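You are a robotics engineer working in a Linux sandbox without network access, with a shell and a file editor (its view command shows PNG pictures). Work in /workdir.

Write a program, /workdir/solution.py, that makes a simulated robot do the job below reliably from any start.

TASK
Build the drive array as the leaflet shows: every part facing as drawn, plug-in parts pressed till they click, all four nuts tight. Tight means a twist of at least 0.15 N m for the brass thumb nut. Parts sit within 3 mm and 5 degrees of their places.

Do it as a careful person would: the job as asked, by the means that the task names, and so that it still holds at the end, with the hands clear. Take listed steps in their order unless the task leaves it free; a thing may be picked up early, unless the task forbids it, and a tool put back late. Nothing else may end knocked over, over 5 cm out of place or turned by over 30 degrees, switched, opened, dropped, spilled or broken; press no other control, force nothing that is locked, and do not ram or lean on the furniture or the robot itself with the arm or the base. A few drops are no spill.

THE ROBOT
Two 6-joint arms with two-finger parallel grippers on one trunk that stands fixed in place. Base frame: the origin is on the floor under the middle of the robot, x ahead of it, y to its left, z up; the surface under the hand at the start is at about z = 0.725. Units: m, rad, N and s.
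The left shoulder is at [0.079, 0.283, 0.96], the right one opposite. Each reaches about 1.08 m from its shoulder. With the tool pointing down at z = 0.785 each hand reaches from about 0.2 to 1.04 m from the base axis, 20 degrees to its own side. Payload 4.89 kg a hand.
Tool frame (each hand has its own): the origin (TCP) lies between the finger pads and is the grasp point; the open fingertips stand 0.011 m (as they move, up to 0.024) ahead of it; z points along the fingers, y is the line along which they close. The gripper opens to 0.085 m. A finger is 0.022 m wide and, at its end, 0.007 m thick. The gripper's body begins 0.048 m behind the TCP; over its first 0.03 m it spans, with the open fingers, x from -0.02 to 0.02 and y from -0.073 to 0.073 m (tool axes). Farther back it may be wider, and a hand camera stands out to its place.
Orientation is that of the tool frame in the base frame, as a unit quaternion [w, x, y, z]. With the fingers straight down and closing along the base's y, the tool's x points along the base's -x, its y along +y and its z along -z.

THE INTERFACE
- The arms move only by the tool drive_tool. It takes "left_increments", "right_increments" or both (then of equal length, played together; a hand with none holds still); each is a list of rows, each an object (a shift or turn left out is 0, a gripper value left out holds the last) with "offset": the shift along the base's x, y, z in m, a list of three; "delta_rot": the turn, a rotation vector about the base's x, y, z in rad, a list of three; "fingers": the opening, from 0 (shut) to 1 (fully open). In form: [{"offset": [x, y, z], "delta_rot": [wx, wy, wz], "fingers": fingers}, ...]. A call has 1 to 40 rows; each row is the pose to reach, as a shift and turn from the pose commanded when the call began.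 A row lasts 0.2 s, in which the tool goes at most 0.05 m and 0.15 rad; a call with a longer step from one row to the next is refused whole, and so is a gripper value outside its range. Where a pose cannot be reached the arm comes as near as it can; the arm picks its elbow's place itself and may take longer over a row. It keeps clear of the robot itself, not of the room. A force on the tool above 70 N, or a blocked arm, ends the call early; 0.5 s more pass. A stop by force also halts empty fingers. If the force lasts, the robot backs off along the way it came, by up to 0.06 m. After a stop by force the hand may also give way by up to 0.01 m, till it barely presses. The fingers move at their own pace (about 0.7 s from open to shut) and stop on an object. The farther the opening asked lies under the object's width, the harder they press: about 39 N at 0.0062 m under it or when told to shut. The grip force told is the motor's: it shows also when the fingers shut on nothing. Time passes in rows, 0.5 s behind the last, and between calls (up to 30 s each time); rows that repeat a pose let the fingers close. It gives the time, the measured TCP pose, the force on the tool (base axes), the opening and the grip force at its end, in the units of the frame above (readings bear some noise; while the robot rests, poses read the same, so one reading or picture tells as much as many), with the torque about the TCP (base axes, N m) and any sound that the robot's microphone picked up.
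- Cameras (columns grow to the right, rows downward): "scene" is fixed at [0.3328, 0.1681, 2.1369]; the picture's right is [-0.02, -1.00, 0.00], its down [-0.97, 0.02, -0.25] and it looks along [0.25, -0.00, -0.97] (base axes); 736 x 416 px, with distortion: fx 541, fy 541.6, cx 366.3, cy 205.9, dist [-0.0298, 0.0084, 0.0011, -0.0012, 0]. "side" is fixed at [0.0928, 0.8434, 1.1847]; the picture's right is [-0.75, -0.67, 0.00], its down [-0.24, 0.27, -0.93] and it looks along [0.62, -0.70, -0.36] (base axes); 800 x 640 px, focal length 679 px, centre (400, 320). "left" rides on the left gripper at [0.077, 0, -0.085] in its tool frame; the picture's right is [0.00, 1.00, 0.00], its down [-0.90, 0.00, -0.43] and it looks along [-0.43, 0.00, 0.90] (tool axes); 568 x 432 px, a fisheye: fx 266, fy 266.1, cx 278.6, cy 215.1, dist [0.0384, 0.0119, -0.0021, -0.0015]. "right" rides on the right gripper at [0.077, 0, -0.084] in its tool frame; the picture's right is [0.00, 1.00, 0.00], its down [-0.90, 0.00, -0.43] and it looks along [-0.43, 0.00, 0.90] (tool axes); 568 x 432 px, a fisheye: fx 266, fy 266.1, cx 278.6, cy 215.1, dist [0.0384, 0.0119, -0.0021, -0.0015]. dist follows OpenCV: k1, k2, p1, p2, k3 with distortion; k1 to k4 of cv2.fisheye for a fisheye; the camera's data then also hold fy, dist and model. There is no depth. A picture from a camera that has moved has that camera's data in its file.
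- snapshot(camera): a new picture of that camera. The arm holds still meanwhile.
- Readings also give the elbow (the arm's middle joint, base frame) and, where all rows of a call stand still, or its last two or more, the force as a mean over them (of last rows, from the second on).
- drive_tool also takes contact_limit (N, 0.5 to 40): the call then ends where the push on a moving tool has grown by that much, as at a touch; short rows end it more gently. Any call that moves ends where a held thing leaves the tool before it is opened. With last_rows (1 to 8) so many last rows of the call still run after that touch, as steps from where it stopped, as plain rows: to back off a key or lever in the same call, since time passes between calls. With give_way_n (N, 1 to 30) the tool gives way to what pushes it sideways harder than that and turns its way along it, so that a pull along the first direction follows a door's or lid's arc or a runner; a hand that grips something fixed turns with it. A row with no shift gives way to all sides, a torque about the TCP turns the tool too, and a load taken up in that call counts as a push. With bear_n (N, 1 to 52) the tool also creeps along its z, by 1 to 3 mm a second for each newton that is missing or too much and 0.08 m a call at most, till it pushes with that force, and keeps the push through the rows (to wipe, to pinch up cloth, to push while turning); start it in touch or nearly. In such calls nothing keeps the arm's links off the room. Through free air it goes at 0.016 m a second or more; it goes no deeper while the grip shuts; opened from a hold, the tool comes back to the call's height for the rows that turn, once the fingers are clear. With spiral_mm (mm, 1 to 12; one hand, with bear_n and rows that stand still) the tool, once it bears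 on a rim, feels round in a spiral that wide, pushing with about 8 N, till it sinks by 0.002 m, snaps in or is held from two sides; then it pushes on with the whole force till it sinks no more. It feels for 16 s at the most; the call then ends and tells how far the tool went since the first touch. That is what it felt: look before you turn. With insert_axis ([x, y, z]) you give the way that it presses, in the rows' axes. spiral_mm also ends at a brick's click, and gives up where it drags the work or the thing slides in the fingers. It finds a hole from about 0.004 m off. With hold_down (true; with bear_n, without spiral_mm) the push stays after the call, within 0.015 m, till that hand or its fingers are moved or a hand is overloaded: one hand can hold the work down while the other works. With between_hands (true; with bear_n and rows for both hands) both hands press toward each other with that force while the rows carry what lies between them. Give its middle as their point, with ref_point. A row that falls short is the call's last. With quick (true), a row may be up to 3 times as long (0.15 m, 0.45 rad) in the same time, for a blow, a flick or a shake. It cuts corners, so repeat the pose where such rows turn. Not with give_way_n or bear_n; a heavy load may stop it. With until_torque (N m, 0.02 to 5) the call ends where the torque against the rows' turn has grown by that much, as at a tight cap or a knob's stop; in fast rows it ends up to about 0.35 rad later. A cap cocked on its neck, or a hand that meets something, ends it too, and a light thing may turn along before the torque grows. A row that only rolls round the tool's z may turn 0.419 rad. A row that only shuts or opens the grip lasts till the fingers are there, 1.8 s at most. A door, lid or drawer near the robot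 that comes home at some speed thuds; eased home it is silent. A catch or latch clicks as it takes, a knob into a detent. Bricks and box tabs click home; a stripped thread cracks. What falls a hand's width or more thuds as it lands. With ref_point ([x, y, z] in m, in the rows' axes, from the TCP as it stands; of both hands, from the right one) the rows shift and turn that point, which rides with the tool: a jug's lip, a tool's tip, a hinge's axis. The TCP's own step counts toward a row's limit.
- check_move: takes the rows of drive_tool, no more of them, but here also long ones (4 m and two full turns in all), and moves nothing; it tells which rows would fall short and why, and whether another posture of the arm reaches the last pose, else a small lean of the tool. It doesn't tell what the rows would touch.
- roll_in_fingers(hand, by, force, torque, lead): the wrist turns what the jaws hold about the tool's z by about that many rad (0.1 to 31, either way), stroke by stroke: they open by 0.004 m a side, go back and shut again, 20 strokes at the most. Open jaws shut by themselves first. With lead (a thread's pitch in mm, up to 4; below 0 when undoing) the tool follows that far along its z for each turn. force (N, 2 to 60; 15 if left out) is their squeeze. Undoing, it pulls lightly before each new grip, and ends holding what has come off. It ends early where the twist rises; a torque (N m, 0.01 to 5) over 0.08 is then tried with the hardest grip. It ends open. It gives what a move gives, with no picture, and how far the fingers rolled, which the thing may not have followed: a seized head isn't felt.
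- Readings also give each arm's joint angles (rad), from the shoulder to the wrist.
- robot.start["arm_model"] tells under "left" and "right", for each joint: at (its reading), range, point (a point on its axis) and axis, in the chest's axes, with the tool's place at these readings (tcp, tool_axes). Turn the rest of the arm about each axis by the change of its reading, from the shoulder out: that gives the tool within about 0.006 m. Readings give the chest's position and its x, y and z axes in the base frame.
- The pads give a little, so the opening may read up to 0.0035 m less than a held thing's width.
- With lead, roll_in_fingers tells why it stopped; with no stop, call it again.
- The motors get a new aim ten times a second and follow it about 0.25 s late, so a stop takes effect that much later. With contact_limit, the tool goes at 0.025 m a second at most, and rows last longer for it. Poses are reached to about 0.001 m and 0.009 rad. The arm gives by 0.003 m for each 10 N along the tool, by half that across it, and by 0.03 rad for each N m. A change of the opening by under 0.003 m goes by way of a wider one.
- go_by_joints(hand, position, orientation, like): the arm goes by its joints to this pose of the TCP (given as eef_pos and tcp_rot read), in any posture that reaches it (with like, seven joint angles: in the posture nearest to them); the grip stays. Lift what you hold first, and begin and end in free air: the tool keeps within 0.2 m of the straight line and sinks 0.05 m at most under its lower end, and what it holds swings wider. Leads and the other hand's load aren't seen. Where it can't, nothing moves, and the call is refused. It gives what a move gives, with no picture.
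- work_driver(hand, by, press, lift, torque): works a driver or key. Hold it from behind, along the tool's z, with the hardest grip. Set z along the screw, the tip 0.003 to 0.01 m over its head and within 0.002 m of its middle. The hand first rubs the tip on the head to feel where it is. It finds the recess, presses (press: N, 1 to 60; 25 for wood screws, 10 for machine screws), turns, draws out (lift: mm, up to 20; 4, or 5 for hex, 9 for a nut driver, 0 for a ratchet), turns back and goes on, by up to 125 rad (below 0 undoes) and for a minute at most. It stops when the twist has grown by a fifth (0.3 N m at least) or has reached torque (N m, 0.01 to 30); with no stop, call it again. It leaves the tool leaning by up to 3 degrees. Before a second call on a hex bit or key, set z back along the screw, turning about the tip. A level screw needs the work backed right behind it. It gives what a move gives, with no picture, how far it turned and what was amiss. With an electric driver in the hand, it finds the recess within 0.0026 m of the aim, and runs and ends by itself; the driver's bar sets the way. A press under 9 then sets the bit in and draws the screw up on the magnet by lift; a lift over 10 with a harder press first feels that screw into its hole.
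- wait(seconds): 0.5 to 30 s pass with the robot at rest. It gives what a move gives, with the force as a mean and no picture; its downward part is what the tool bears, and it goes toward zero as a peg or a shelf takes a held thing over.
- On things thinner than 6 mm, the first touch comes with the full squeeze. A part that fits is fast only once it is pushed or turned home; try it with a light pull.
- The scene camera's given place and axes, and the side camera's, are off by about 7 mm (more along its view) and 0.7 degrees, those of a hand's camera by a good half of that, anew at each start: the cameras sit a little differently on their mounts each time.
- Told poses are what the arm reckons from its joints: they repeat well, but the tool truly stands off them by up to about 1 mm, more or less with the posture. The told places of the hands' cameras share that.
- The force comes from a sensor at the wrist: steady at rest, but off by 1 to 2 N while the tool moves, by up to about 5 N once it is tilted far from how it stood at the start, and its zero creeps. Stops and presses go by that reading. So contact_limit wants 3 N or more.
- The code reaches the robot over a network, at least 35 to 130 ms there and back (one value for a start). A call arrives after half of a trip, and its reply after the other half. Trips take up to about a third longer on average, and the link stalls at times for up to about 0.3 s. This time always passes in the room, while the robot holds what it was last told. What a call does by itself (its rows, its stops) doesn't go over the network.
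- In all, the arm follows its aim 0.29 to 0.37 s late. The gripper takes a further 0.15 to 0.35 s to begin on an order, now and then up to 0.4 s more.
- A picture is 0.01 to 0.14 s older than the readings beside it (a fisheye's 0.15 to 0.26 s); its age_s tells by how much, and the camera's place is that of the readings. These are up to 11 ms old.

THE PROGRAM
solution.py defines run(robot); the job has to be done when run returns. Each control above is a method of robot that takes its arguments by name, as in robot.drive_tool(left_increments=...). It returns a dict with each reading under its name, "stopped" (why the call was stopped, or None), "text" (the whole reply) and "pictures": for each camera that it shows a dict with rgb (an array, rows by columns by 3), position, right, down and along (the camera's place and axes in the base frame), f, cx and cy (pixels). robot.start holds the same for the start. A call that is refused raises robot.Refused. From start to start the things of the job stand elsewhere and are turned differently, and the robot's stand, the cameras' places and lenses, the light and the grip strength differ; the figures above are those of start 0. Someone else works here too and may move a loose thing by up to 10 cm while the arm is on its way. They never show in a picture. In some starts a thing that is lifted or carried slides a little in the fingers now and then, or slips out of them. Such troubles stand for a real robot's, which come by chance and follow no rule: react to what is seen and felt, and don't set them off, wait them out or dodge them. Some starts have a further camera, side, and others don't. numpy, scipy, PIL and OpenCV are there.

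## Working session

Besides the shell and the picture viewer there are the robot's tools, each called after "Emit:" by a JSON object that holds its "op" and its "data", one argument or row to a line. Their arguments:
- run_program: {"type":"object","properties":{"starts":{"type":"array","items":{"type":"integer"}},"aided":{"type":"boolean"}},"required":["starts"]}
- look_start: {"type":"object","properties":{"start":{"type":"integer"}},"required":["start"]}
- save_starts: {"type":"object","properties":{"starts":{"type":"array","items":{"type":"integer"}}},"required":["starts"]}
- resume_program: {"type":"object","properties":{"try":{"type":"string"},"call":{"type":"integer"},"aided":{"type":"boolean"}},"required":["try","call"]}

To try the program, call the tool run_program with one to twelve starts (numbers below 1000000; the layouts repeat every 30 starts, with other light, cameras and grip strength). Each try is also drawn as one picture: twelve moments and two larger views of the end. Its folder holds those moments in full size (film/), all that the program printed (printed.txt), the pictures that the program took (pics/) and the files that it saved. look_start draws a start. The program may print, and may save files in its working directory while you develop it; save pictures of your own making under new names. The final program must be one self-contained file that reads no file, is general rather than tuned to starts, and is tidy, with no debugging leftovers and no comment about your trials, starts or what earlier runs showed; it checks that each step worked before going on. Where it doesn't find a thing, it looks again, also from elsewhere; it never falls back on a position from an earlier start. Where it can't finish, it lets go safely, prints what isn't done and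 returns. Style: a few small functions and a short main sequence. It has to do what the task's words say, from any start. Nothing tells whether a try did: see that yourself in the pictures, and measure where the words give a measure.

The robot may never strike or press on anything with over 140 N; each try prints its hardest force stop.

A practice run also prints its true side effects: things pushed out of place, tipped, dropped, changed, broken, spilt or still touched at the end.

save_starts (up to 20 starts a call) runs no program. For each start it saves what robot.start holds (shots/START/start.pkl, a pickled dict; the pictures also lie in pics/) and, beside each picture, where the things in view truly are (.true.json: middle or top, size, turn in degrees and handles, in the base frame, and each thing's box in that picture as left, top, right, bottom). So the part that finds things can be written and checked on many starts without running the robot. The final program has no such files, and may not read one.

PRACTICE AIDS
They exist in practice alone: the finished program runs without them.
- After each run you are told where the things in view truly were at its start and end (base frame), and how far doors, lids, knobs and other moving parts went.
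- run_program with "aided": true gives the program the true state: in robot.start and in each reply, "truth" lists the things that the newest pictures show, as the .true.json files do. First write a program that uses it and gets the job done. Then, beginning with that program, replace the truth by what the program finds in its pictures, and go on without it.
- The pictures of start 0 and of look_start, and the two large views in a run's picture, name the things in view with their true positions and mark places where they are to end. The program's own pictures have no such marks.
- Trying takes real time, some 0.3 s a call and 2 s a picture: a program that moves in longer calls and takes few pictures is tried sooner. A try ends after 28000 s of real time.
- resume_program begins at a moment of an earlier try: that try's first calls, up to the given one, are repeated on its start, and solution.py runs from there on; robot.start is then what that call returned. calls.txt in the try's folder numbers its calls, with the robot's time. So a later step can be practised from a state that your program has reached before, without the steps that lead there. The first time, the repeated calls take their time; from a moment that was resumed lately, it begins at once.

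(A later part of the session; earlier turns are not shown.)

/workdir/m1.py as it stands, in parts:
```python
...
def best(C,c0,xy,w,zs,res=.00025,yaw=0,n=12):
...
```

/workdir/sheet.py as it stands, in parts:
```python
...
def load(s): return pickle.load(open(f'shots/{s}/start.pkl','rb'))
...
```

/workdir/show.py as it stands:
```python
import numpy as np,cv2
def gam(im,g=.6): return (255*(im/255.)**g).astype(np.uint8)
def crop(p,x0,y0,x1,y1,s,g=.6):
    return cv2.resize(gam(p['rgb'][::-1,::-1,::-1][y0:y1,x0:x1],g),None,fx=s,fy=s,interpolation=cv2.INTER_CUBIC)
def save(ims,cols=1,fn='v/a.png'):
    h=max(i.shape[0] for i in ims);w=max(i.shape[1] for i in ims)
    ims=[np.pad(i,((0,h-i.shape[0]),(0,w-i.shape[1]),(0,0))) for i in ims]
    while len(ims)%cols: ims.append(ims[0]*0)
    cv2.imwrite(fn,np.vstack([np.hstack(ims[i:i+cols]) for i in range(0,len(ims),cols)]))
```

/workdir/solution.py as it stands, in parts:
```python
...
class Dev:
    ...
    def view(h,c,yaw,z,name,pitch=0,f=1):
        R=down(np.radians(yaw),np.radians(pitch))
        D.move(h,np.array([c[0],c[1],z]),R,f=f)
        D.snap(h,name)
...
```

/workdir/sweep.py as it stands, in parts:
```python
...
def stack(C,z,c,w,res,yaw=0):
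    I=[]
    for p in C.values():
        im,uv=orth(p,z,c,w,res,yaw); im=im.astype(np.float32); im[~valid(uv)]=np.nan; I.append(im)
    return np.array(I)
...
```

View /workdir/v/a.png

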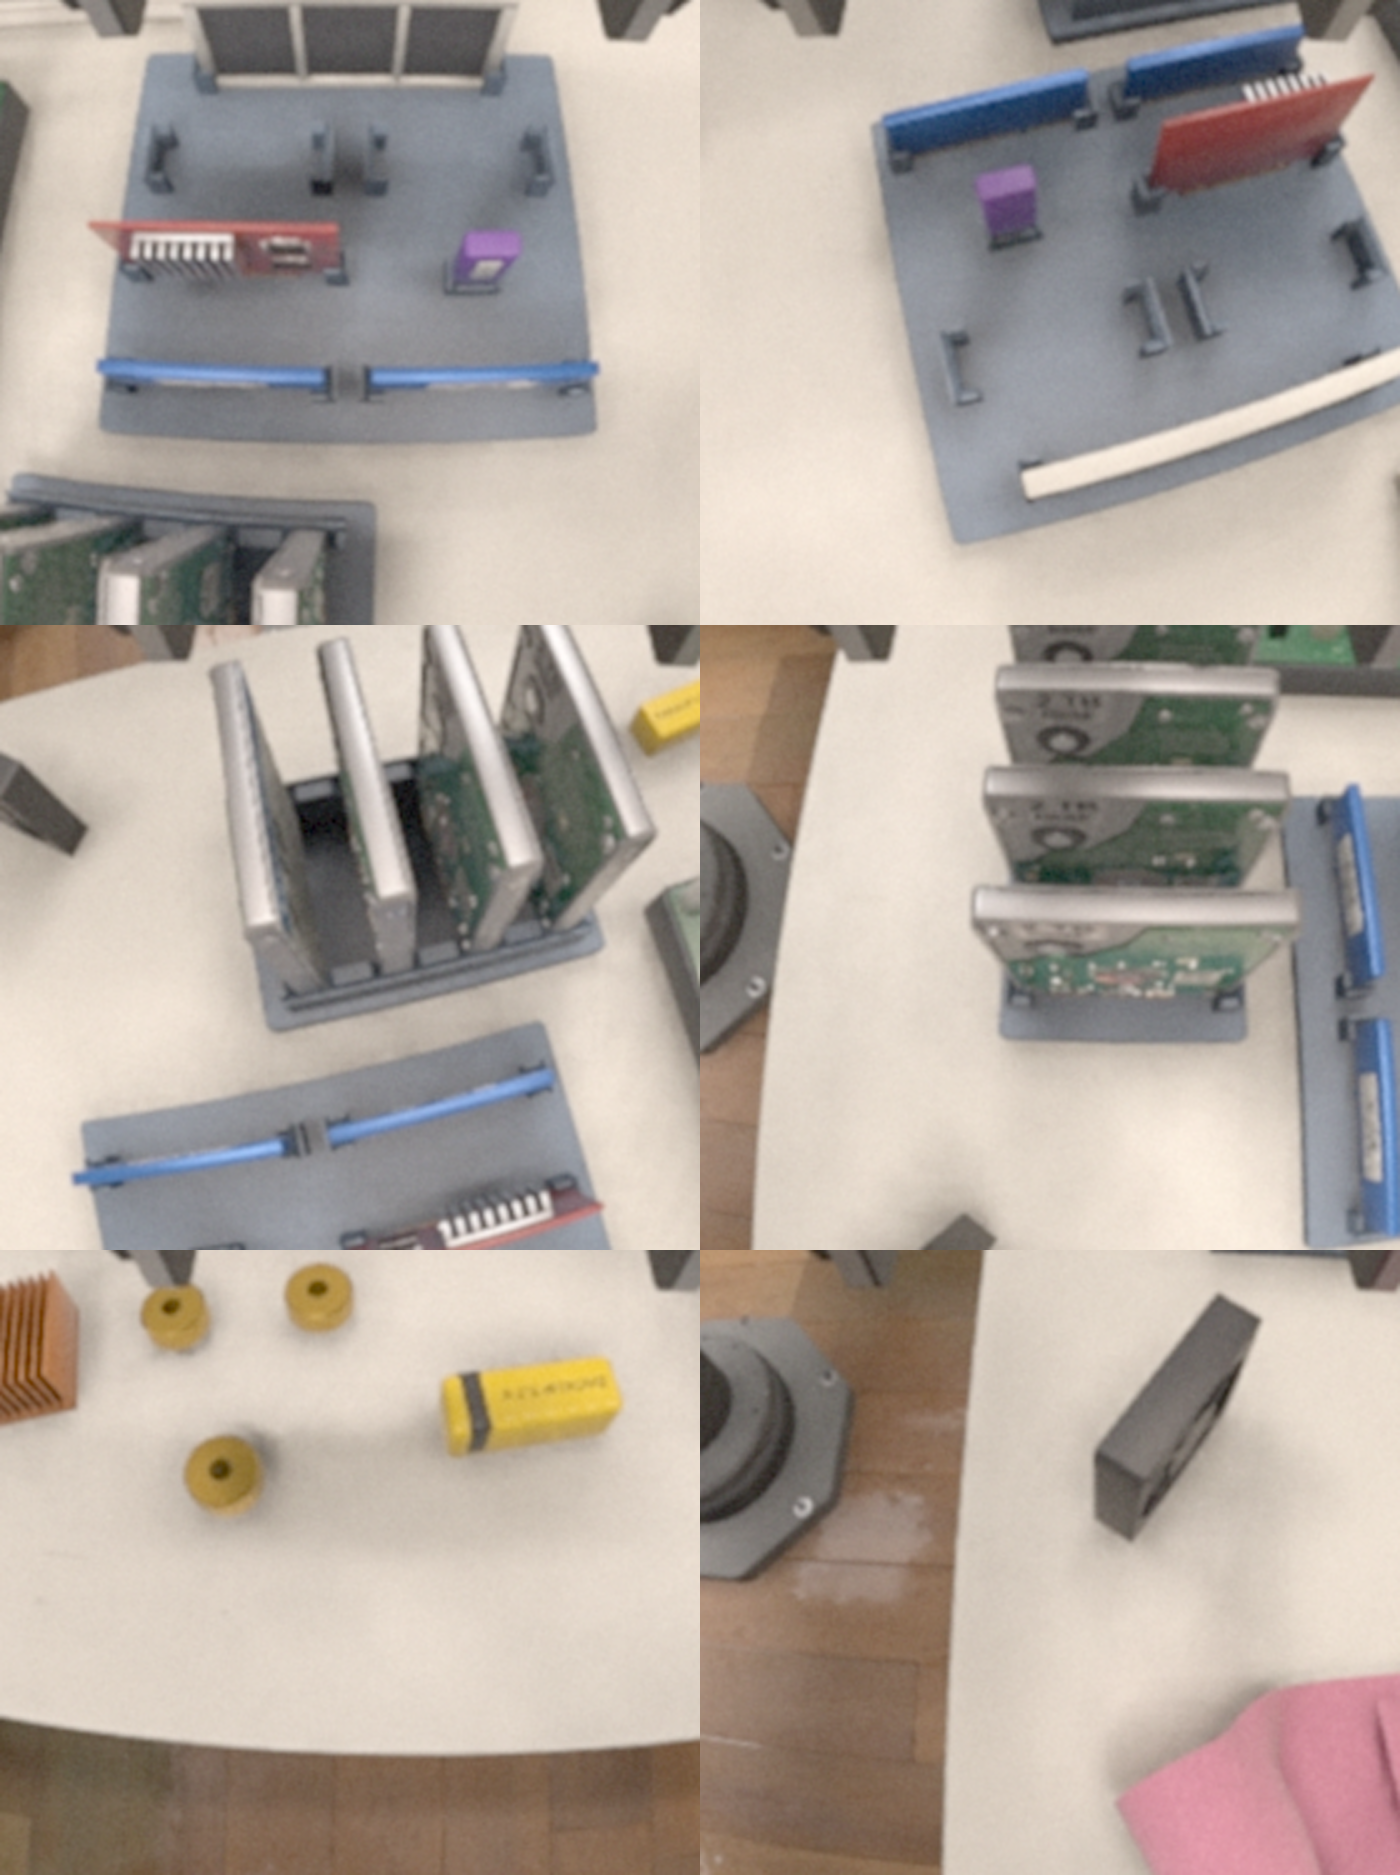

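```bash
cd /workdir; cat > m3.py <<'E'
from m1 import *
C,h=pickle.load(open('cal9.pkl','rb')); A=np.arange; w=(.016,.016)
T={k:p for k,p in C.items() if k[0]=='t' or k in('k0','k1')}; K={k:p for k,p in C.items() if k in('k0','k1','k2','k5','k6','k7','k8','t0','t3','t4','t14','t8')}
c0=(.84,-.2)
L=[((.075,.085),A(.728,.738,.0005)),((.075,-.085),A(.728,.738,.0005)),((-.075,.085),A(.728,.738,.0005)),((-.075,-.085),A(.728,.738,.0005)),((.06,.05),A(.783,.795,.0005)),
((.06,-.05),A(.783,.795,.0005)),((.018,0),A(.74,.755,.0005)),((-.056,0),A(.756,.77,.0005)),((-.02,-.042),A(.768,.78,.0005)),((-.02,.012),A(.78,.793,.0005))]
ims=[best(T,c0,xy,w,zs,n=8) for xy,zs in L]
c1=(.704,-.147); y=np.radians(-1)
L=[((.045,.065),A(.728,.738,.0005)),((.045,-.065),A(.728,.738,.0005)),((-.045,-.065),A(.728,.738,.0005)),((.03,-.042),A(.826,.838,.0005)),((.038,-.028),A(.74,.76,.0005))]
ims+=[best(K,c1,xy,w,zs,yaw=y,n=6) for xy,zs in L]
C,h=pickle.load(open('cal24.pkl','rb')); c0=(.815,.249)
for s in [(1,1),(1,-1),(-1,1),(-1,-1)]:
    ims.append(best(C,c0,(.073*s[0],.107*s[1]),w,[.872],n=4))
save(ims,5)
E
python3 m3.py
```

```text
(no output)
```

View /workdir/v/a.png

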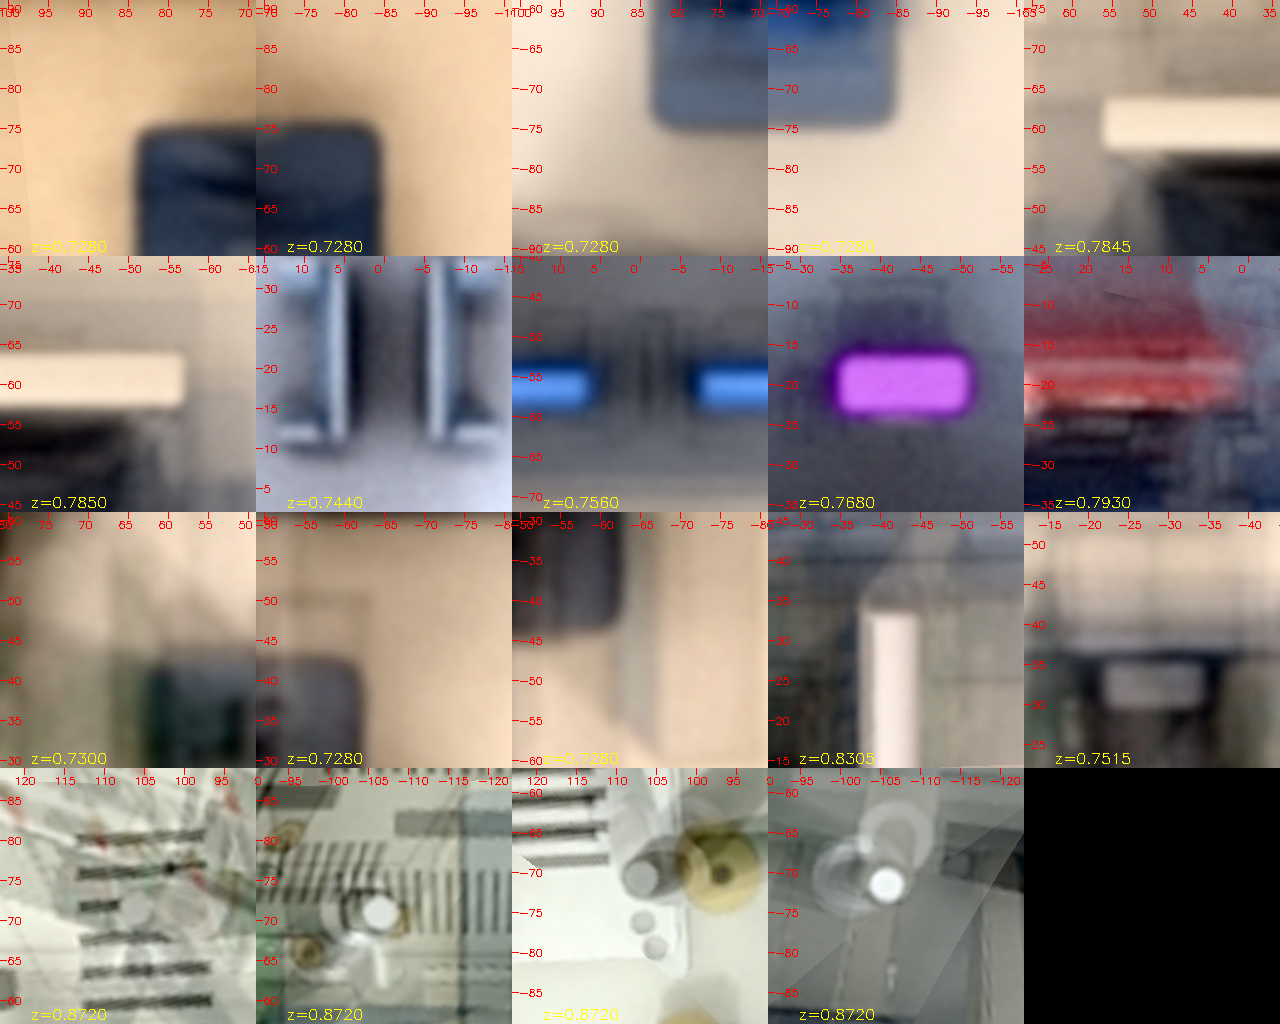

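```bash
mkdir -p /workdir/src; cd /workdir; cat > src/a_head.py <<'E'
"""Builds the drive array as its leaflet shows.

Every thing is a small model of coloured solids. The models are fitted to the edges in the
pictures to find the things, and the same models keep the hands clear of them. The kit's own
axes: x to the right, y to the back, z up, with the origin in the middle of the underside.
"""
import itertools

import cv2
import numpy as np
from scipy.spatial.transform import Rotation

MM = 0.001
TABLE = 0.725
X, Y, Z = np.eye(3)


class Trouble(Exception):
    """A step did not work."""


# ---------------------------------------------------------------- poses

def pose_of(place=(0, 0, 0), turn=(0, 0, 0)):
    pose = np.eye(4)
    pose[:3, :3] = Rotation.from_rotvec(turn).as_matrix()
    pose[:3, 3] = place
    return pose


def shifted(pose, shift):
    return pose_of(shift) @ pose


def turned(pose, turn):
    """The pose turned about its own origin, by a rotation vector in the room's axes."""
    return pose_of(pose[:3, 3], turn) @ shifted(pose, -pose[:3, 3])


def carry(pose, points):
    return np.asarray(points) @ pose[:3, :3].T + pose[:3, 3]


def turn_between(start, end):
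    return Rotation.from_matrix(end[:3, :3] @ start[:3, :3].T).as_rotvec()


def yaw_of(pose):
    return np.arctan2(pose[1, 0], pose[0, 0])


def unit(vectors):
    return vectors / (np.linalg.norm(vectors, axis=-1, keepdims=True) + 1e-12)


inverse = np.linalg.inv
length = np.linalg.norm

E
cat > src/b_models.py <<'E'

# ---------------------------------------------------------------- models (sizes in mm)

# Colours as shares of the table's white. UNSEEN solids hide things and are kept clear of,
# but their looks are not relied on.
WHITE, UNSEEN = (1, 1, 1), (np.nan,) * 3
BLACK, DARK, STEEL, BRIGHT = (.12, .12, .12), (.22, .22, .22), (.55, .56, .58), (.8, .8, .82)
GREEN, CREAM, SLATE, BLUE = (.1, .32, .18), (.72, .68, .55), (.3, .37, .47), (.1, .27, .65)
YELLOW, BRASS, COPPER, ORANGE = (.95, .75, .1), (.7, .5, .12), (.55, .25, .12), (.75, .35, .12)
PURPLE, RED = (.45, .17, .65), (.55, .12, .12)


def box(x, y, wide, deep, low, high, colour, round_about=-1):
    """A solid: a box, or a cylinder about the given axis."""
    return x - wide / 2, y - deep / 2, low, x + wide / 2, y + deep / 2, high, *colour, round_about


def frame(x, y, wide, deep, low, high, colour, wall=2.5):
    """Four walls, by their outer size."""
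    return ([box(x + s * (wide - wall) / 2, y, wall, deep, low, high, colour) for s in (-1, 1)]
            + [box(x, y + s * (deep - wall) / 2, wide, wall, low, high, colour) for s in (-1, 1)])


def guides(x, y, wide, deep, low, high, colour, lips=8):
    """Two channels that hold an upright part by its ends, by their outer size."""
    return [solid for s in (-1, 1) for solid in (
        box(x + s * (wide - 2.5) / 2, y, 2.5, deep, low, high, colour),
        box(x + s * (wide - lips) / 2, y - deep / 2 + 1, lips, 2, low, high, colour),
        box(x + s * (wide - lips) / 2, y + deep / 2 - 1, lips, 2, low, high, colour))]


def drive_cage(x, y, low, high, colour):
    """Two ribbed walls with four slots between them."""
    ribs = [(-28, 12.5), (0, 12.5), (28, 12.5), (-50.5, 2), (50.5, 2)]
    return [solid for s in (-1, 1) for solid in (
        box(x, y + s * 37.6, 103, 2, low, high, colour),
        *[box(x + at, y + s * 33.5, wide, 7, low, high, colour) for at, wide in ribs])]


class Model:
    """Solids, and points with tangents along their edges."""

    def __init__(self, solids, spacing=2.0):
        rows = np.array(solids, float)
        self.low, self.high = rows[:, :3] * MM, rows[:, 3:6] * MM
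        self.colour, self.round = rows[:, 6:9], rows[:, 9].astype(int)
        self.middles, self.halves = (self.low + self.high) / 2, (self.high - self.low) / 2
        self.middle = (self.low.min(0) + self.high.max(0)) / 2
        self.size = self.high.max(0) - self.low.min(0)
        self.radius = length(self.size) / 2
        if spacing:
            seen = np.flatnonzero(np.isfinite(self.colour[:, 0]))
            self.points, self.tangents = np.hsplit(
                np.vstack([self.edges(i, spacing * MM) for i in seen]), 2)

    def edges(self, i, spacing):
        middle, half, rows = self.middles[i], self.halves[i], []
        for axis in range(3):
            a, b, c = np.roll(np.diag(half), -axis, axis=0)
            if self.round[i] < 0:
                count = int(2 * half[axis] / spacing)
                rows += [[*(middle + a * (2 * k + 1 - count) / count + b * s + c * t), *unit(a)]
                         for k in range(count) for s in (-1, 1) for t in (-1, 1)]
            elif self.round[i] == axis:
                for t in np.linspace(0, 2 * np.pi, max(12, int(7 * length(b) / spacing)), False):
                    rows += [[*(middle + a * s + b * np.cos(t) + c * np.sin(t)),
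                              *unit(c * np.cos(t) - b * np.sin(t))] for s in (-1, 1)]
        return np.reshape(rows, (-1, 6))


POSTS = [(-106, 71), (106, -71), (106, 71), (-106, -71)]
MODELS = {
    'base': Model([
        box(0, 0, 230, 160, 0, 18.5, DARK), box(0, 0, 228, 158, 18, 20, GREEN),
        box(66, 27.5, 30, 30, 20, 23, BRIGHT),
        *frame(66, 27.5, 46, 46, 20, 28, BLACK), *frame(66, 64, 56, 24, 20, 29, BLACK),
        box(64, -5.7, 72, 9, 20, 29, CREAM), *guides(64, -5.7, 75, 10.4, 20, 39, CREAM, 6),
        box(64, -26, 72, 9, 20, 29, CREAM), *guides(64, -26, 75, 10.4, 20, 39, CREAM, 6),
        box(64, -47.3, 48, 7, 20, 29, BLACK), *guides(64, -47.3, 76, 8, 20, 47, BLACK, 6),
        *frame(64, -69.7, 17.4, 10, 20, 32, BRIGHT, 2),
        *guides(-64.6, 50, 67, 21.6, 20, 48, BLACK), *guides(3, 50, 67, 21.6, 20, 48, BLACK),
        *guides(-38.3, -65.7, 120, 13, 20, 48, BLACK), *drive_cage(-40, -12, 20, 64, STEEL),
        *[box(x, -12, 9.6, 49, 20, 23, BLACK) for x in (-82, -54, -26, 2)],
        *[box(x, y, 11, 11, 20, 136, UNSEEN, 2) for x, y in POSTS],
        *[box(x, y, 6, 6, 136, 147, UNSEEN, 2) for x, y in POSTS]], 3),
    'tray': Model([
        box(0, 0, 168, 150, 0, 8, SLATE), *guides(0, 60, 119, 12, 8, 24, UNSEEN),
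        *[solid for x in (-41, 41) for solid in guides(x, 22, 71, 21, 8, 24, UNSEEN)],
        *[solid for x in (-41, 41) for solid in guides(x, -56, 75, 10, 8, 20, UNSEEN)],
        *guides(-38, -20, 76, 8, 8, 24, UNSEEN), *frame(42, -20, 18, 11, 8, 18, UNSEEN)], 3),
    'rack': Model([box(0, 0, 124, 86, 0, 8, SLATE), *drive_cage(0, 0, 8, 30, UNSEEN)], 3),
    'battery': Model([box(0, 0, 50, 18, 0, 20, YELLOW), box(17.5, 0, 5, 18.4, 0, 20.2, BLACK)]),
    'memory module': Model([box(0, 0, 68, 4, 0, 30, BLUE)]),
    'heat sink': Model([box(0, 0, 40, 40, 0, 24, COPPER)]),
    'boot stick': Model([box(0, 0, 17, 8, 12, 41, PURPLE), box(0, 0, 12, 4.5, 0, 12, BRIGHT)], 1.5),
    'controller card': Model([box(0, 0, 70, 1.6, 0, 54, RED), box(-12, -4, 30, 7, 15, 47, UNSEEN)]),
    'fan': Model([box(0, 0, 60, 15, 0, 60, BLACK), box(0, 0, 50, 15.2, 5, 55, UNSEEN, 1)]),
    'dust filter': Model([box(0, 0, 112, 6, 0, 56, BRIGHT), box(0, 0, 104, 6.2, 4, 52, DARK)]),
    'drive': Model([box(0, 0, 9.5, 70, 0, 100, STEEL), box(0, 0, 9.7, 66, 2, 98, UNSEEN)], 3),
    'top plate': Model([
        box(0, 0, 230, 160, 0, 3, STEEL), box(0, 0, 92, 12, 20, 28, BLACK),
        *[box(x, 0, 10, 12, 3, 20, BLACK) for x in (-41, 41)],
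        *[box(x, y, 3.5, 34, 2, 3.1, BLACK) for x in np.linspace(-80, 80, 21) for y in (-41, 41)],
        *[box(x, y, 8, 8, 0, 3.1, UNSEEN, 2) for x, y in POSTS]], 4),
    'nut': Model([box(0, 0, 22, 22, 3, 14, BRASS, 2), box(0, 0, 6, 6, 0, 14.1, BLACK, 2)], 1.5),
}


def fingertip(opening):
    """How far the fingertips stand ahead of the TCP (m) at this opening (m)."""
    return np.sqrt(0.0575 ** 2 - (opening / 2 - 0.0057) ** 2) - 0.033


def gripper(opening):
    """The hand's solids in the tool frame."""
    pad, tip, swing = opening / 2 / MM, fingertip(opening) / MM, opening / 0.085
    solids = [box(0, 0, 40, 76, -100, -48, UNSEEN), box(-43, 0, 26, 30, -118, -80, UNSEEN),
              box(55, 0, 46, 10, -125, -102, UNSEEN), box(0, 0, 76, 44, -290, -98, UNSEEN),
              box(0, 0, 44, 76, -290, -98, UNSEEN), box(0, 0, 62, 62, -290, -98, UNSEEN)]
    for s in (-1, 1):
        solids += [box(0, s * (pad + 3.6), 22, 7.2, tip - 8, tip, UNSEEN),
                   box(0, s * (pad + 6), 22, 12, tip - 38, tip - 8, UNSEEN),
                   box(0, s * (pad + 15), 30, 30, tip - 52, tip - 38, UNSEEN),
                   box(0, s * (25 + 12 * swing), 39, 50 + 24 * swing, -52, tip - 52, UNSEEN),
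                   box(0, s * (31 + 6 * swing), 39, 62 + 12 * swing, -95, -52, UNSEEN)]
    return Model(solids, 0)


CAMERA_BOX = Model([box(82, 0, 38, 28, -115, -81, UNSEEN)], 0)


class Thing:
    def __init__(self, kind, pose, model=None):
        self.kind, self.pose, self.model = kind, pose, model or MODELS[kind]

    def at(self, pose):
        return Thing(self.kind, pose, self.model)

    @property
    def middle(self):
        return carry(self.pose, self.model.middle)


def cast(origin, rays, things):
    """How far each ray goes, and the colour that it meets."""
    depth, colour = np.full(len(rays), np.inf), np.ones((len(rays), 3))
    for thing in things:
        model, towards = thing.model, thing.middle - origin
        near = np.flatnonzero(length(np.cross(rays, towards), axis=1) < model.radius)
        if not near.size:
            continue
        start = carry(inverse(thing.pose), origin)
        way = (rays[near] @ thing.pose[:3, :3]).T[:, :, None] + 1e-12
        a, b = (model.low - start).T[:, None] / way, (model.high - start).T[:, None] / way
        enter, leave = np.minimum(a, b).max(0), np.maximum(a, b).min(0)
        for i in np.flatnonzero(model.round >= 0):
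            across = np.arange(3) != model.round[i]
            off, flat = (start - model.middles[i])[across], way[across, :, 0]
            square = (flat ** 2).sum(0)
            closest = -off @ flat / square
            chord = closest ** 2 - (off @ off - model.halves[i][across][0] ** 2) / square
            chord = np.sign(chord) * np.sqrt(abs(chord))
            enter[:, i] = np.maximum(enter[:, i], closest - chord)
            leave[:, i] = np.minimum(leave[:, i], closest + chord)
        enter[(enter > leave) | (enter < 0)] = np.inf
        first, reach = enter.argmin(1), enter.min(1)
        nearer = reach < depth[near]
        depth[near[nearer]], colour[near[nearer]] = reach[nearer], model.colour[first[nearer]]
    return depth, colour


def gap(thing, others, enough=0.02):
    """The least gap between a thing and the others (below 0 where they overlap)."""
    least, mine = enough, thing.pose[:3, :3].T
    for other in others:
        if length(thing.middle - other.middle) > thing.model.radius + other.model.radius + least:
            continue
        theirs = other.pose[:3, :3].T
        crossed = np.cross(mine[:, None], theirs).reshape(9, 3)
        axes = np.vstack([mine, theirs, unit(crossed[length(crossed, axis=1) > 0.01])]).T
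        apart = (carry(thing.pose, thing.model.middles) @ axes)[:, None] \
            - carry(other.pose, other.model.middles) @ axes
        spans = (thing.model.halves @ abs(mine @ axes))[:, None] \
            + other.model.halves @ abs(theirs @ axes)
        least = min(least, (abs(apart) - spans).max(2).min())
    return least

E
cat > src/c_vision.py <<'E'

# ---------------------------------------------------------------- fitting models to pictures

class View:
    """A picture, scaled so that the table is white, with its camera."""

    def __init__(self, picture, mount=np.eye(4), hands=()):
        self.told = pose_of(picture['position'])
        self.told[:3, :3] = Rotation.from_matrix(
            np.column_stack([picture[axis] for axis in ('right', 'down', 'along')])).as_matrix()
        self.pose, self.hands = self.told @ mount, list(hands)
        self.focus = np.array([picture['f'], picture.get('fy', picture['f'])])
        self.centre = np.array([picture['cx'], picture['cy']])
        self.fisheye = picture.get('model') == 'fisheye'
        self.dist = np.array(picture.get('dist', np.zeros(5)), float)
        rgb = cv2.GaussianBlur(picture['rgb'].astype(np.float32), (0, 0), 0.7)
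        pixels = rgb[::4, ::4].reshape(-1, 3)
        lightness = pixels.min(1)
        low, high = np.percentile(lightness, (80, 92))
        self.image = rgb / np.median(pixels[(lightness >= low) & (lightness <= high)], axis=0)

    @property
    def eye(self):
        return self.pose[:3, 3]

    def distort(self, flat):
        """Points of the ideal picture plane as the lens shows them."""
        k, square = self.dist, (flat ** 2).sum(-1, keepdims=True)
        if self.fisheye:
            return flat * (1 + square * (k[0] + square * (k[1] + square * (k[2] + square * k[3]))))
        return (flat * (1 + square * (k[0] + square * (k[1] + square * k[4])))
                + 2 * flat * (flat @ k[[3, 2]])[..., None] + square * k[[3, 2]])

    def project(self, points):
        local = (points - self.eye) @ self.pose[:3, :3]
        flat, ahead = local[..., :2], local[..., 2:]
        if self.fisheye:
            flat = unit(flat) * np.arctan2(length(flat, axis=-1, keepdims=True), ahead)
        else:
            flat = flat / np.maximum(ahead, 1e-3)
        return self.distort(flat) * self.focus + self.centre

    def rays(self, pixels):
        shown = flat = (pixels - self.centre) / self.focus
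        for _ in range(6):
            flat = flat + shown - self.distort(flat)
        angle = length(flat, axis=-1, keepdims=True)
        angle = angle if self.fisheye else np.arctan(angle)
        return np.concatenate([unit(flat) * np.sin(angle), np.cos(angle)], -1) @ self.pose[:3, :3].T

    def inside(self, pixels):
        inside = ((pixels > 3) & (pixels < np.array(self.image.shape[1::-1]) - 4)).all(-1)
        return inside & (length(pixels - self.centre, axis=-1) < 280) if self.fisheye else inside

    def colours(self, pixels):
        pixels = np.asarray(pixels, np.float32)
        return cv2.remap(self.image, pixels, None, cv2.INTER_LINEAR, borderMode=cv2.BORDER_REPLICATE)


class Edges:
    """The edge points of a thing that a view should show, with the change of colour at each."""

    def __init__(self, view, thing, others):
        points = carry(thing.pose, thing.model.points)
        pixels = view.project(points)
        along = view.project(points + 1e-4 * thing.model.tangents @ thing.pose[:3, :3].T) - pixels
        normals = unit(along[:, ::-1] * (1, -1))
        scene, keep = [thing, *others, *view.hands], np.flatnonzero(view.inside(pixels))
        away = points[keep] - view.eye
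        keep = keep[cast(view.eye, unit(away), scene)[0] > length(away, axis=1) - 0.4 * MM]
        before, after = (cast(view.eye, view.rays(pixels[keep] + s * normals[keep]), scene)[1]
                         for s in (-0.8, 0.8))
        clear = length(after - before, axis=1) > 0.1
        self.view, self.change = view, (after - before)[clear]
        self.local, self.normals = thing.model.points[keep[clear]], normals[keep[clear]]

    def offsets(self, pose):
        return (self.view.project(carry(pose, self.local)) * self.normals).sum(1)

    def profile(self, pose, span):
        """How well the picture shows each edge, at half-pixel steps across it (0 to 1)."""
        steps = np.arange(-span - 2, span + 3)[:, None] / 2
        pixels = self.view.project(carry(pose, self.local))[:, None] + steps * self.normals[:, None]
        colours = self.view.colours(pixels)
        change = np.einsum('nsc,nc->ns', colours[:, 4:] - colours[:, :-4], unit(self.change))
        return np.maximum(change, 0) / (abs(change) + 0.04 + 0.15 * length(self.change, axis=1)[:, None])

    def nearest(self, pose, span):
        """The offset (pixels) and strength of the best edge near each point."""
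        profile = self.profile(pose, span + 1)
        steps = np.arange(-span, span + 1)
        left, middle, right = profile[:, :-2], profile[:, 1:-1], profile[:, 2:]
        peaks = middle * ((middle >= left) & (middle > right))
        best = (peaks * (1 - 0.5 * (steps / span) ** 2)).argmax(1)
        rows = np.arange(len(best)), best
        fine = (right - left)[rows] / np.maximum((2 * middle - left - right)[rows], 1e-6) / 2
        return (steps[best] + np.clip(fine, -0.5, 0.5)) / 2, peaks[rows]


def visible_edges(thing, views, others):
    return [edges for view in views if len((edges := Edges(view, thing, others)).local)]


def moved(thing, freedoms, amounts):
    """The thing's pose after shifts and turns about its middle (rows of six, the room's axes)."""
    step = amounts @ freedoms
    return pose_of(thing.middle + step[:3], step[3:]) @ shifted(thing.pose, -thing.middle)


def slopes(thing, seen, freedoms):
    """How far each edge point moves across its edge for each freedom (pixels)."""
    return np.vstack([np.column_stack([
        (edges.offsets(moved(thing, freedoms, 0.01 * one)) - edges.offsets(thing.pose)) / 0.01
        for one in np.eye(len(freedoms))]) for edges in seen])


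def search(thing, views, others, freedoms):
    """Tries a grid over up to three freedoms; gives the best pose and its mean edge strength."""
    seen = visible_edges(thing, views, others)
    if sum(len(edges.local) for edges in seen) < 12:
        return thing, 0.0
    slope = slopes(thing, seen, freedoms)
    counts = np.clip(np.percentile(abs(slope), 90, axis=0) / 1.2, 1, 9).astype(int)
    grid = np.array(list(itertools.product(*[np.linspace(-1, 1, 2 * n + 1) for n in counts])))
    span, every = int(min(2 * abs(slope).sum(1).max(), 120)) + 2, len(slope) // 400 + 1
    profile = np.vstack([edges.profile(thing.pose, span) for edges in seen])[::every]
    at = np.clip(np.rint(2 * grid @ slope[::every].T).astype(int) + span, 0, 2 * span)
    scores = profile[np.arange(len(profile)), at].mean(1)
    return thing.at(moved(thing, freedoms, grid[scores.argmax()])), scores.max()


def weighted_step(slope, offsets, strengths, sofar):
    """A robust least-squares step, drawn gently towards the first guess."""
    step = np.zeros(slope.shape[1])
    for scale in (2.0, 1.0, 0.7, 0.7):
        weights = strengths ** 2 / (1 + ((offsets - slope @ step) / scale) ** 2) ** 2
        step = np.linalg.solve(slope.T * weights @ slope + np.eye(len(step)),
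                               slope.T * weights @ offsets - sofar)
    return step


def refine(thing, views, others, freedoms):
    """Settles the model on the edges; gives it and the share of its edges that are found."""
    sofar = np.zeros(len(freedoms))
    for span in (7, 5, 3):
        seen = visible_edges(thing, views, others)
        if sum(len(edges.local) for edges in seen) < 12:
            return thing, 0.0
        for _ in range(2):
            offsets, strengths = np.hstack([edges.nearest(thing.pose, span) for edges in seen])
            slope = slopes(thing, seen, freedoms)
            step = weighted_step(slope, offsets, strengths, sofar)
            thing, sofar = thing.at(moved(thing, freedoms, step)), sofar + step
    return thing, np.mean((abs(offsets - slope @ step) < 1.2) & (strengths > 0.35))


def on_table(shift, turn):
    return np.diag([shift, shift, 0, 0, 0, turn])[[0, 1, 5]]


def any_way(shift, turn):
    return np.diag([shift] * 3 + [turn] * 3)


def fit(thing, views, others, freedoms):
    thing = search(thing, views, others, freedoms)[0]
    return refine(search(thing, views, others, freedoms / 4)[0], views, others, freedoms)

E
cat > build.sh <<'E'
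#!/bin/bash
cd /workdir; cat src/[a-y]_*.py > core.py; cat core.py ${1:-src/z_main.py} > solution.py
E
chmod +x build.sh; cat src/[a-y]_*.py > core.py
cat > dv.py <<'E'
from core import *
import pickle, show
def overlay(view,things,others=(),s=3,pad=25,box=None):
    im=cv2.resize(show.gam((view.image[...,::-1]*215).clip(0,255),.65),None,fx=s,fy=s,interpolation=cv2.INTER_CUBIC); P=[]
    for t in things:
        e=Edges(view,t,[o for o in [*things,*others] if o is not t])
        if not len(e.local): continue
        px=view.project(carry(t.pose,e.local)); off,st=e.nearest(t.pose,3); P.append(px)
        for p,o,q in zip(px,off,st): cv2.circle(im,tuple(np.rint((p+.5)*s-.5).astype(int)),1 if s>2 else 0,(0,255,255) if abs(o)<1.2 and q>.35 else (0,0,255),-1)
    if box is None:
        P=np.vstack(P) if P else np.array([[0,0],[568,432]]); box=(*np.maximum(P.min(0)-pad,0),*(P.max(0)+pad))
    x0,y0,x1,y1=[int(v*s) for v in box]; im=im[y0:y1,x0:x1]
    return np.ascontiguousarray(im[::-1,::-1] if view.fisheye else im)
def handview(p,opening=0.085,mount=np.eye(4)):
    v=View(p,mount); c=np.eye(4); c[:3,:3]=np.array([[0,1,0],[-.9026,0,-.4305],[-.4305,0,.9026]]).T; c[:3,3]=[.0765,0,-.084]
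    v.hands=[Thing('hand',v.pose@inverse(c),gripper(opening))]; return v
def P(x,y,yaw,z=TABLE): return pose_of((x,y,z),(0,0,np.radians(yaw)))
def txt(t): 
    r=Rotation.from_matrix(t.pose[:3,:3]).as_euler('ZYX',degrees=True)
    return f"{t.kind} {np.round(t.pose[:3,3]*1000,1)} {np.round(r,2)}"
E
cat > t1.py <<'E'
from dv import *
import time
C,h=pickle.load(open('cal24.pkl','rb')); V={k:handview(p) for k,p in C.items()}
b=Thing('base',P(.815,.249,-90))
b,q=refine(b,list(V.values()),[],any_way(.005,.02)); print(txt(b),q)
for k in list(V)[::3]:
    t=time.time(); r,q=fit(b.at(turned(shifted(b.pose,(.008,-.006,0)),(0,0,.04))),[V[k]],[],on_table(.015,.08)); print(k,txt(r),round(q,2),round(time.time()-t,2))
for kind,p in [('nut',P(.668,.381,0)),('tray',P(.84,0,-90)),('top plate',P(.818,.479,3)),('battery',P(.609,.268,107))]:
    t,q=fit(Thing(kind,p),list(V.values()),[b],on_table(.005,.03)); t,q=refine(t,list(V.values()),[b],np.diag([.005,.005,.005,0,0,.03])[[0,1,2,5]]); print(txt(t),q)
show.save([overlay(V['b2'],[b],s=4)])
E
python3 t1.py
```

```text
base [814.8 249.1 726.6] [-9.002e+01 -1.000e-02 -1.300e-01] 0.7155053178804789
b0 base [814.3 249.2 726.6] [-9.007e+01 -1.000e-02 -1.300e-01] 0.7 0.52
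b3 base [815.  248.9 726.6] [-9.002e+01 -1.000e-02 -1.300e-01] 0.75 0.55
b6 base [814.9 249.3 726.6] [-9.009e+01 -1.000e-02 -1.300e-01] 0.74 0.55
b9 base [815.  248.9 726.6] [-9.014e+01 -1.000e-02 -1.300e-01] 0.77 0.42
b12 base [815.  249.6 726.6] [-9.0e+01 -1.0e-02 -1.3e-01] 0.73 0.53
b15 base [815.  248.5 726.6] [-9.004e+01 -1.000e-02 -1.300e-01] 0.79 0.56
b18 base [814.8 249.3 726.6] [-8.998e+01 -1.000e-02 -1.300e-01] 0.68 0.37
b21 base [814.6 248.7 726.6] [-8.99e+01 -1.00e-02 -1.30e-01] 0.84 0.54
b24 base [811.7 250.  726.6] [-8.997e+01 -1.000e-02 -1.300e-01] 0.53 0.42
nut [666.7 381.4 722.1] [-2.15  0.    0.  ] 0.7857142857142857
tray [839.1  -2.1 723. ] [-90.08   0.     0.  ] 0.8172043010752689
top plate [818.6 478.2 723. ] [2.81 0.   0.  ] 0.5500320307495196
battery [607.6 267.  723. ] [106.25   0.     0.  ] 0.8128960119269475
```

View /workdir/v/a.png

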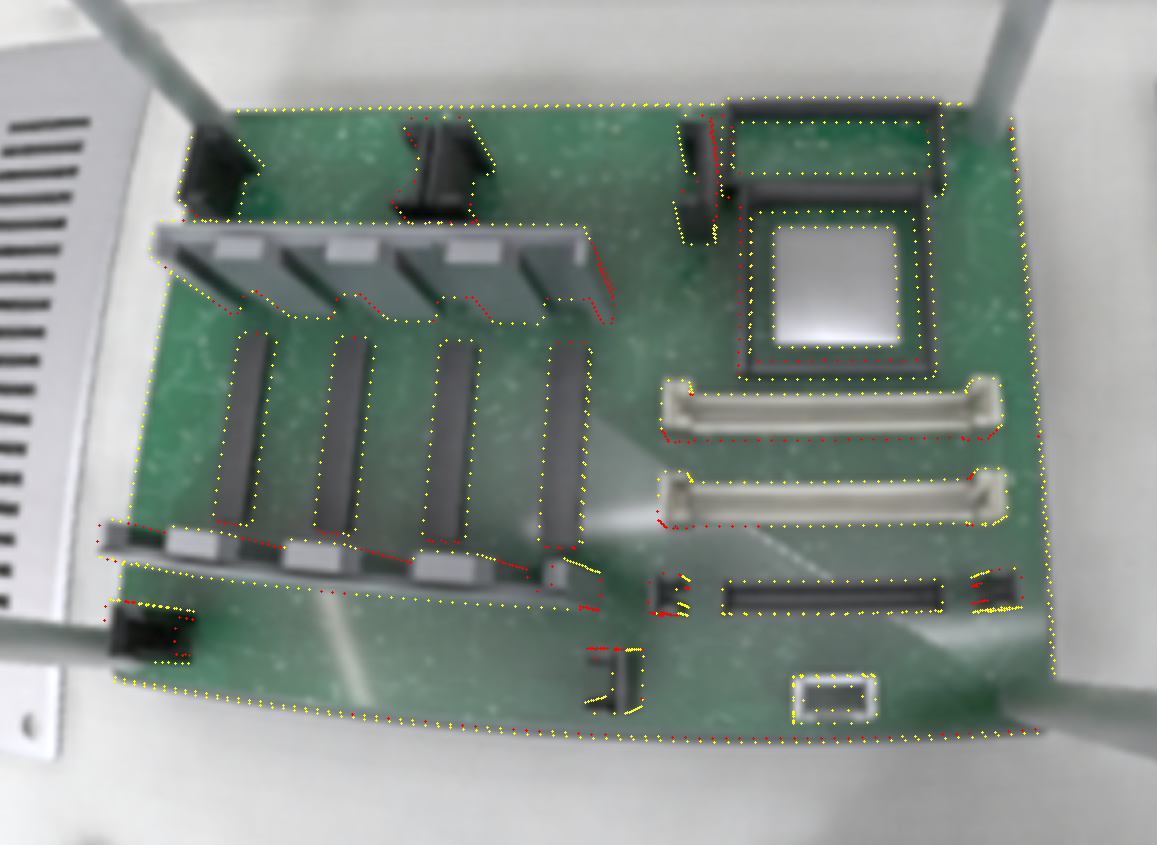

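```bash
cd /workdir; cat > faces.py <<'E'
from dv import *
def faces(t,views,others=(),span=4,only=None):
    m=t.model; rows=[];off=[];st=[]
    for v in views:
        e=Edges(v,t,list(others))
        if not len(e.local): continue
        o,s=e.nearest(t.pose,span); base=e.offsets(t.pose)
        J=np.stack([(e.offsets(t.pose@pose_of(a*1e-4))-base)/.1 for a in np.eye(3)],1)
        L=e.local[:,None]; inside=((L>m.low-1e-7)&(L<m.high+1e-7)).all(2)
        lo,hi=abs(L-m.low)<1e-7,abs(L-m.high)<1e-7
        own=(inside&((lo|hi).sum(2)>=2)); first=own.argmax(1); R=np.zeros((len(o),len(m.low),6)); i=np.arange(len(o))
        R[i,first]=np.hstack([J*lo[i,first],J*hi[i,first]])*own.any(1)[:,None]
        rows.append(R.reshape(len(o),-1)); off.append(o); st.append(s)
    A=np.vstack(rows);o=np.hstack(off);s=np.hstack(st); x=np.zeros(A.shape[1])
    for sc in (2,1,.7,.7):
        w=s**2/(1+((o-A@x)/sc)**2)**2; H=A.T*w@A+np.eye(len(x))*2; x=np.linalg.solve(H,A.T*w@o)
    sd=np.sqrt(np.diag(np.linalg.inv(H))).reshape(-1,6); x=x.reshape(-1,6)
    for i in (only or range(len(x))):
        v=np.r_[m.low[i],m.high[i]]*1000
        if (sd[i]<.3).any(): print(i,' '.join(f"{'xyz'[k%3]}{v[k]:.1f}"+(f"({x[i,k]:+.1f})" if sd[i,k]<.3 else '') for k in (0,3,1,4,2,5)))
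if __name__=='__main__':
    C,h=pickle.load(open('cal24.pkl','rb')); V=[handview(p) for k,p in C.items() if k!='b24']
    b=Thing('base',P(.815,.249,-90)); b,q=refine(b,V,[],any_way(.005,.02)); print(txt(b))
    faces(b,V,only=[0,1,2,3,4,5,6,7,8,9,10,11,12,15,18,19,22,25,26,29,32,33,34,35,36,37,38,39,42,45,46,47,48,51,54,55,60,66,67,68,69])
E
python3 faces.py; python3 -c "
from dv import *
P9=pickle.load(open('runs/005_start9/pics.pkl','rb')); C,h=pickle.load(open('cal24.pkl','rb'))
import sweep
from m1 import best
ims=[]
V=[handview(P9[k]) for k in ('pl0','pl1')]
t,q=fit(Thing('top plate',P(.762,.369,2)),V,[],on_table(.01,.03)); t,q=refine(t,V,[],any_way(.005,.02)); print(txt(t),q)
X_,Y_=np.meshgrid(np.arange(-.125,.125,.0002),np.arange(.09,-.09,-.0002))
im=V[1].colours(V[1].project(carry(t.pose,np.stack([X_,Y_,X_*0+.003],-1))))
im=np.ascontiguousarray((im*200).clip(0,255).astype(np.uint8)[...,::-1])
for x in range(-120,121,10):
    cv2.putText(im,str(x),(int((x+125)*5)-10,12),0,.35,(0,0,255)); cv2.putText(im,str(x),(2,int((90-x)*5)+4),0,.35,(0,0,255))
    for y in range(-80,81,10): cv2.circle(im,(int((x+125)*5),int((90-y)*5)),1,(0,0,255),-1)
show.save([im])
"
```

```text
base [814.8 249.1 726.6] [-9.002e+01 -2.000e-02 -1.300e-01]
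0 x-115.0(-0.4) x115.0(+0.6) y-80.0(-0.4) y80.0(+0.4) z0.0 z18.5(-1.1)
1 x-114.0(-1.3) x114.0(+1.4) y-79.0(-1.2) y79.0(+1.2) z18.0 z20.0(-2.3)
2 x51.0(+0.4) x81.0(+0.4) y12.5(+0.4) y42.5(+0.4) z20.0 z23.0(-0.7)
3 x43.0(+0.9) x45.5(+0.7) y4.5 y50.5 z20.0 z28.0
4 x86.5(+0.2) x89.0(-0.6) y4.5 y50.5 z20.0 z28.0
5 x43.0 x89.0 y4.5(+1.4) y7.0(+0.7) z20.0 z28.0
6 x43.0 x89.0 y48.0(+0.3) y50.5(-0.4) z20.0 z28.0
7 x38.0(+0.5) x40.5(+0.7) y52.0 y76.0(+0.2) z20.0 z29.0
8 x91.5(+0.2) x94.0(-0.2) y52.0(-0.2) y76.0 z20.0 z29.0
9 x38.0 x94.0 y52.0(+1.0) y54.5(+0.4) z20.0 z29.0
10 x38.0 x94.0 y73.5(-0.1) y76.0(+0.0) z20.0 z29.0
11 x28.0 x100.0 y-10.2(+0.8) y-1.2(+0.3) z20.0 z29.0
12 x26.5(+0.5) x29.0 y-10.9(+0.8) y-0.5(+0.4) z20.0 z39.0
15 x99.0 x101.5(-0.1) y-10.9(+0.5) y-0.5(+0.3) z20.0 z39.0
18 x28.0 x100.0 y-30.5(-0.1) y-21.5(-0.5) z20.0 z29.0
19 x26.5(+0.3) x29.0 y-31.2(+0.2) y-20.8(-0.4) z20.0 z39.0
22 x99.0 x101.5(-0.2) y-31.2(-0.3) y-20.8(-0.4) z20.0 z39.0
25 x40.0(-0.0) x88.0(+0.2) y-50.8(+0.7) y-43.8(-0.1) z20.0 z29.0
26 x26.0(+0.2) x28.5 y-51.3(+0.0) y-43.3(-0.2) z20.0 z47.0
29 x99.5 x102.0(+0.1) y-51.3(+0.1) y-43.3(-0.4) z20.0 z47.0
32 x55.3(+0.1) x57.3 y-74.7 y-64.7(-0.1) z20.0 z32.0
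33 x70.7 x72.7(-0.0) y-74.7 y-64.7(-0.1) z20.0 z32.0
34 x55.3(+0.0) x72.7 y-74.7(+0.2) y-72.7(+0.0) z20.0 z32.0
35 x55.3(-0.1) x72.7 y-66.7(+0.1) y-64.7(+0.2) z20.0 z32.0
36 x-98.1(-0.9) x-95.6(-0.6) y39.2(+0.2) y60.8(+0.2) z20.0 z48.0
37 x-98.1 x-90.1 y39.2(+0.3) y41.2 z20.0 z48.0
38 x-98.1 x-90.1(-1.6) y58.8 y60.8(+0.3) z20.0 z48.0
39 x-33.6(+1.0) x-31.1 y39.2(-0.2) y60.8 z20.0 z48.0
42 x-30.5 x-28.0(+0.5) y39.2(-0.1) y60.8(-0.1) z20.0 z48.0
45 x34.0(-0.1) x36.5(-0.2) y39.2(+0.1) y60.8 z20.0 z48.0
46 x28.5(+0.1) x36.5 y39.2(+0.1) y41.2 z20.0 z48.0
47 x28.5(+0.3) x36.5 y58.8 y60.8(-0.2) z20.0 z48.0
48 x-98.3(+0.4) x-95.8 y-72.2 y-59.2(-0.5) z20.0 z48.0
51 x19.2 x21.7(-0.5) y-72.2(-0.4) y-59.2(-0.5) z20.0 z48.0
54 x-91.5(-0.9) x11.5(-0.5) y-50.6(-0.1) y-48.6(-0.5) z20.0 z64.0(-0.5)
55 x-74.2 x-61.8 y-49.0 y-42.0(-0.2) z20.0 z64.0
60 x-91.5 x11.5 y24.6(+0.3) y26.6(+0.3) z20.0 z64.0(-1.1)
66 x-86.8(-0.4) x-77.2(+0.1) y-36.5 y12.5 z20.0 z23.0
67 x-58.8(-0.3) x-49.2(-0.2) y-36.5(+0.2) y12.5(-0.1) z20.0 z23.0
68 x-30.8(-0.2) x-21.2(-0.0) y-36.5(+0.3) y12.5(-0.2) z20.0 z23.0
69 x-2.8(-0.2) x6.8(+0.2) y-36.5(+0.2) y12.5(-0.2) z20.0 z23.0
top plate [768.8 370.6 721.7] [ 1.21 -0.14  0.82] 0.38175675675675674
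```

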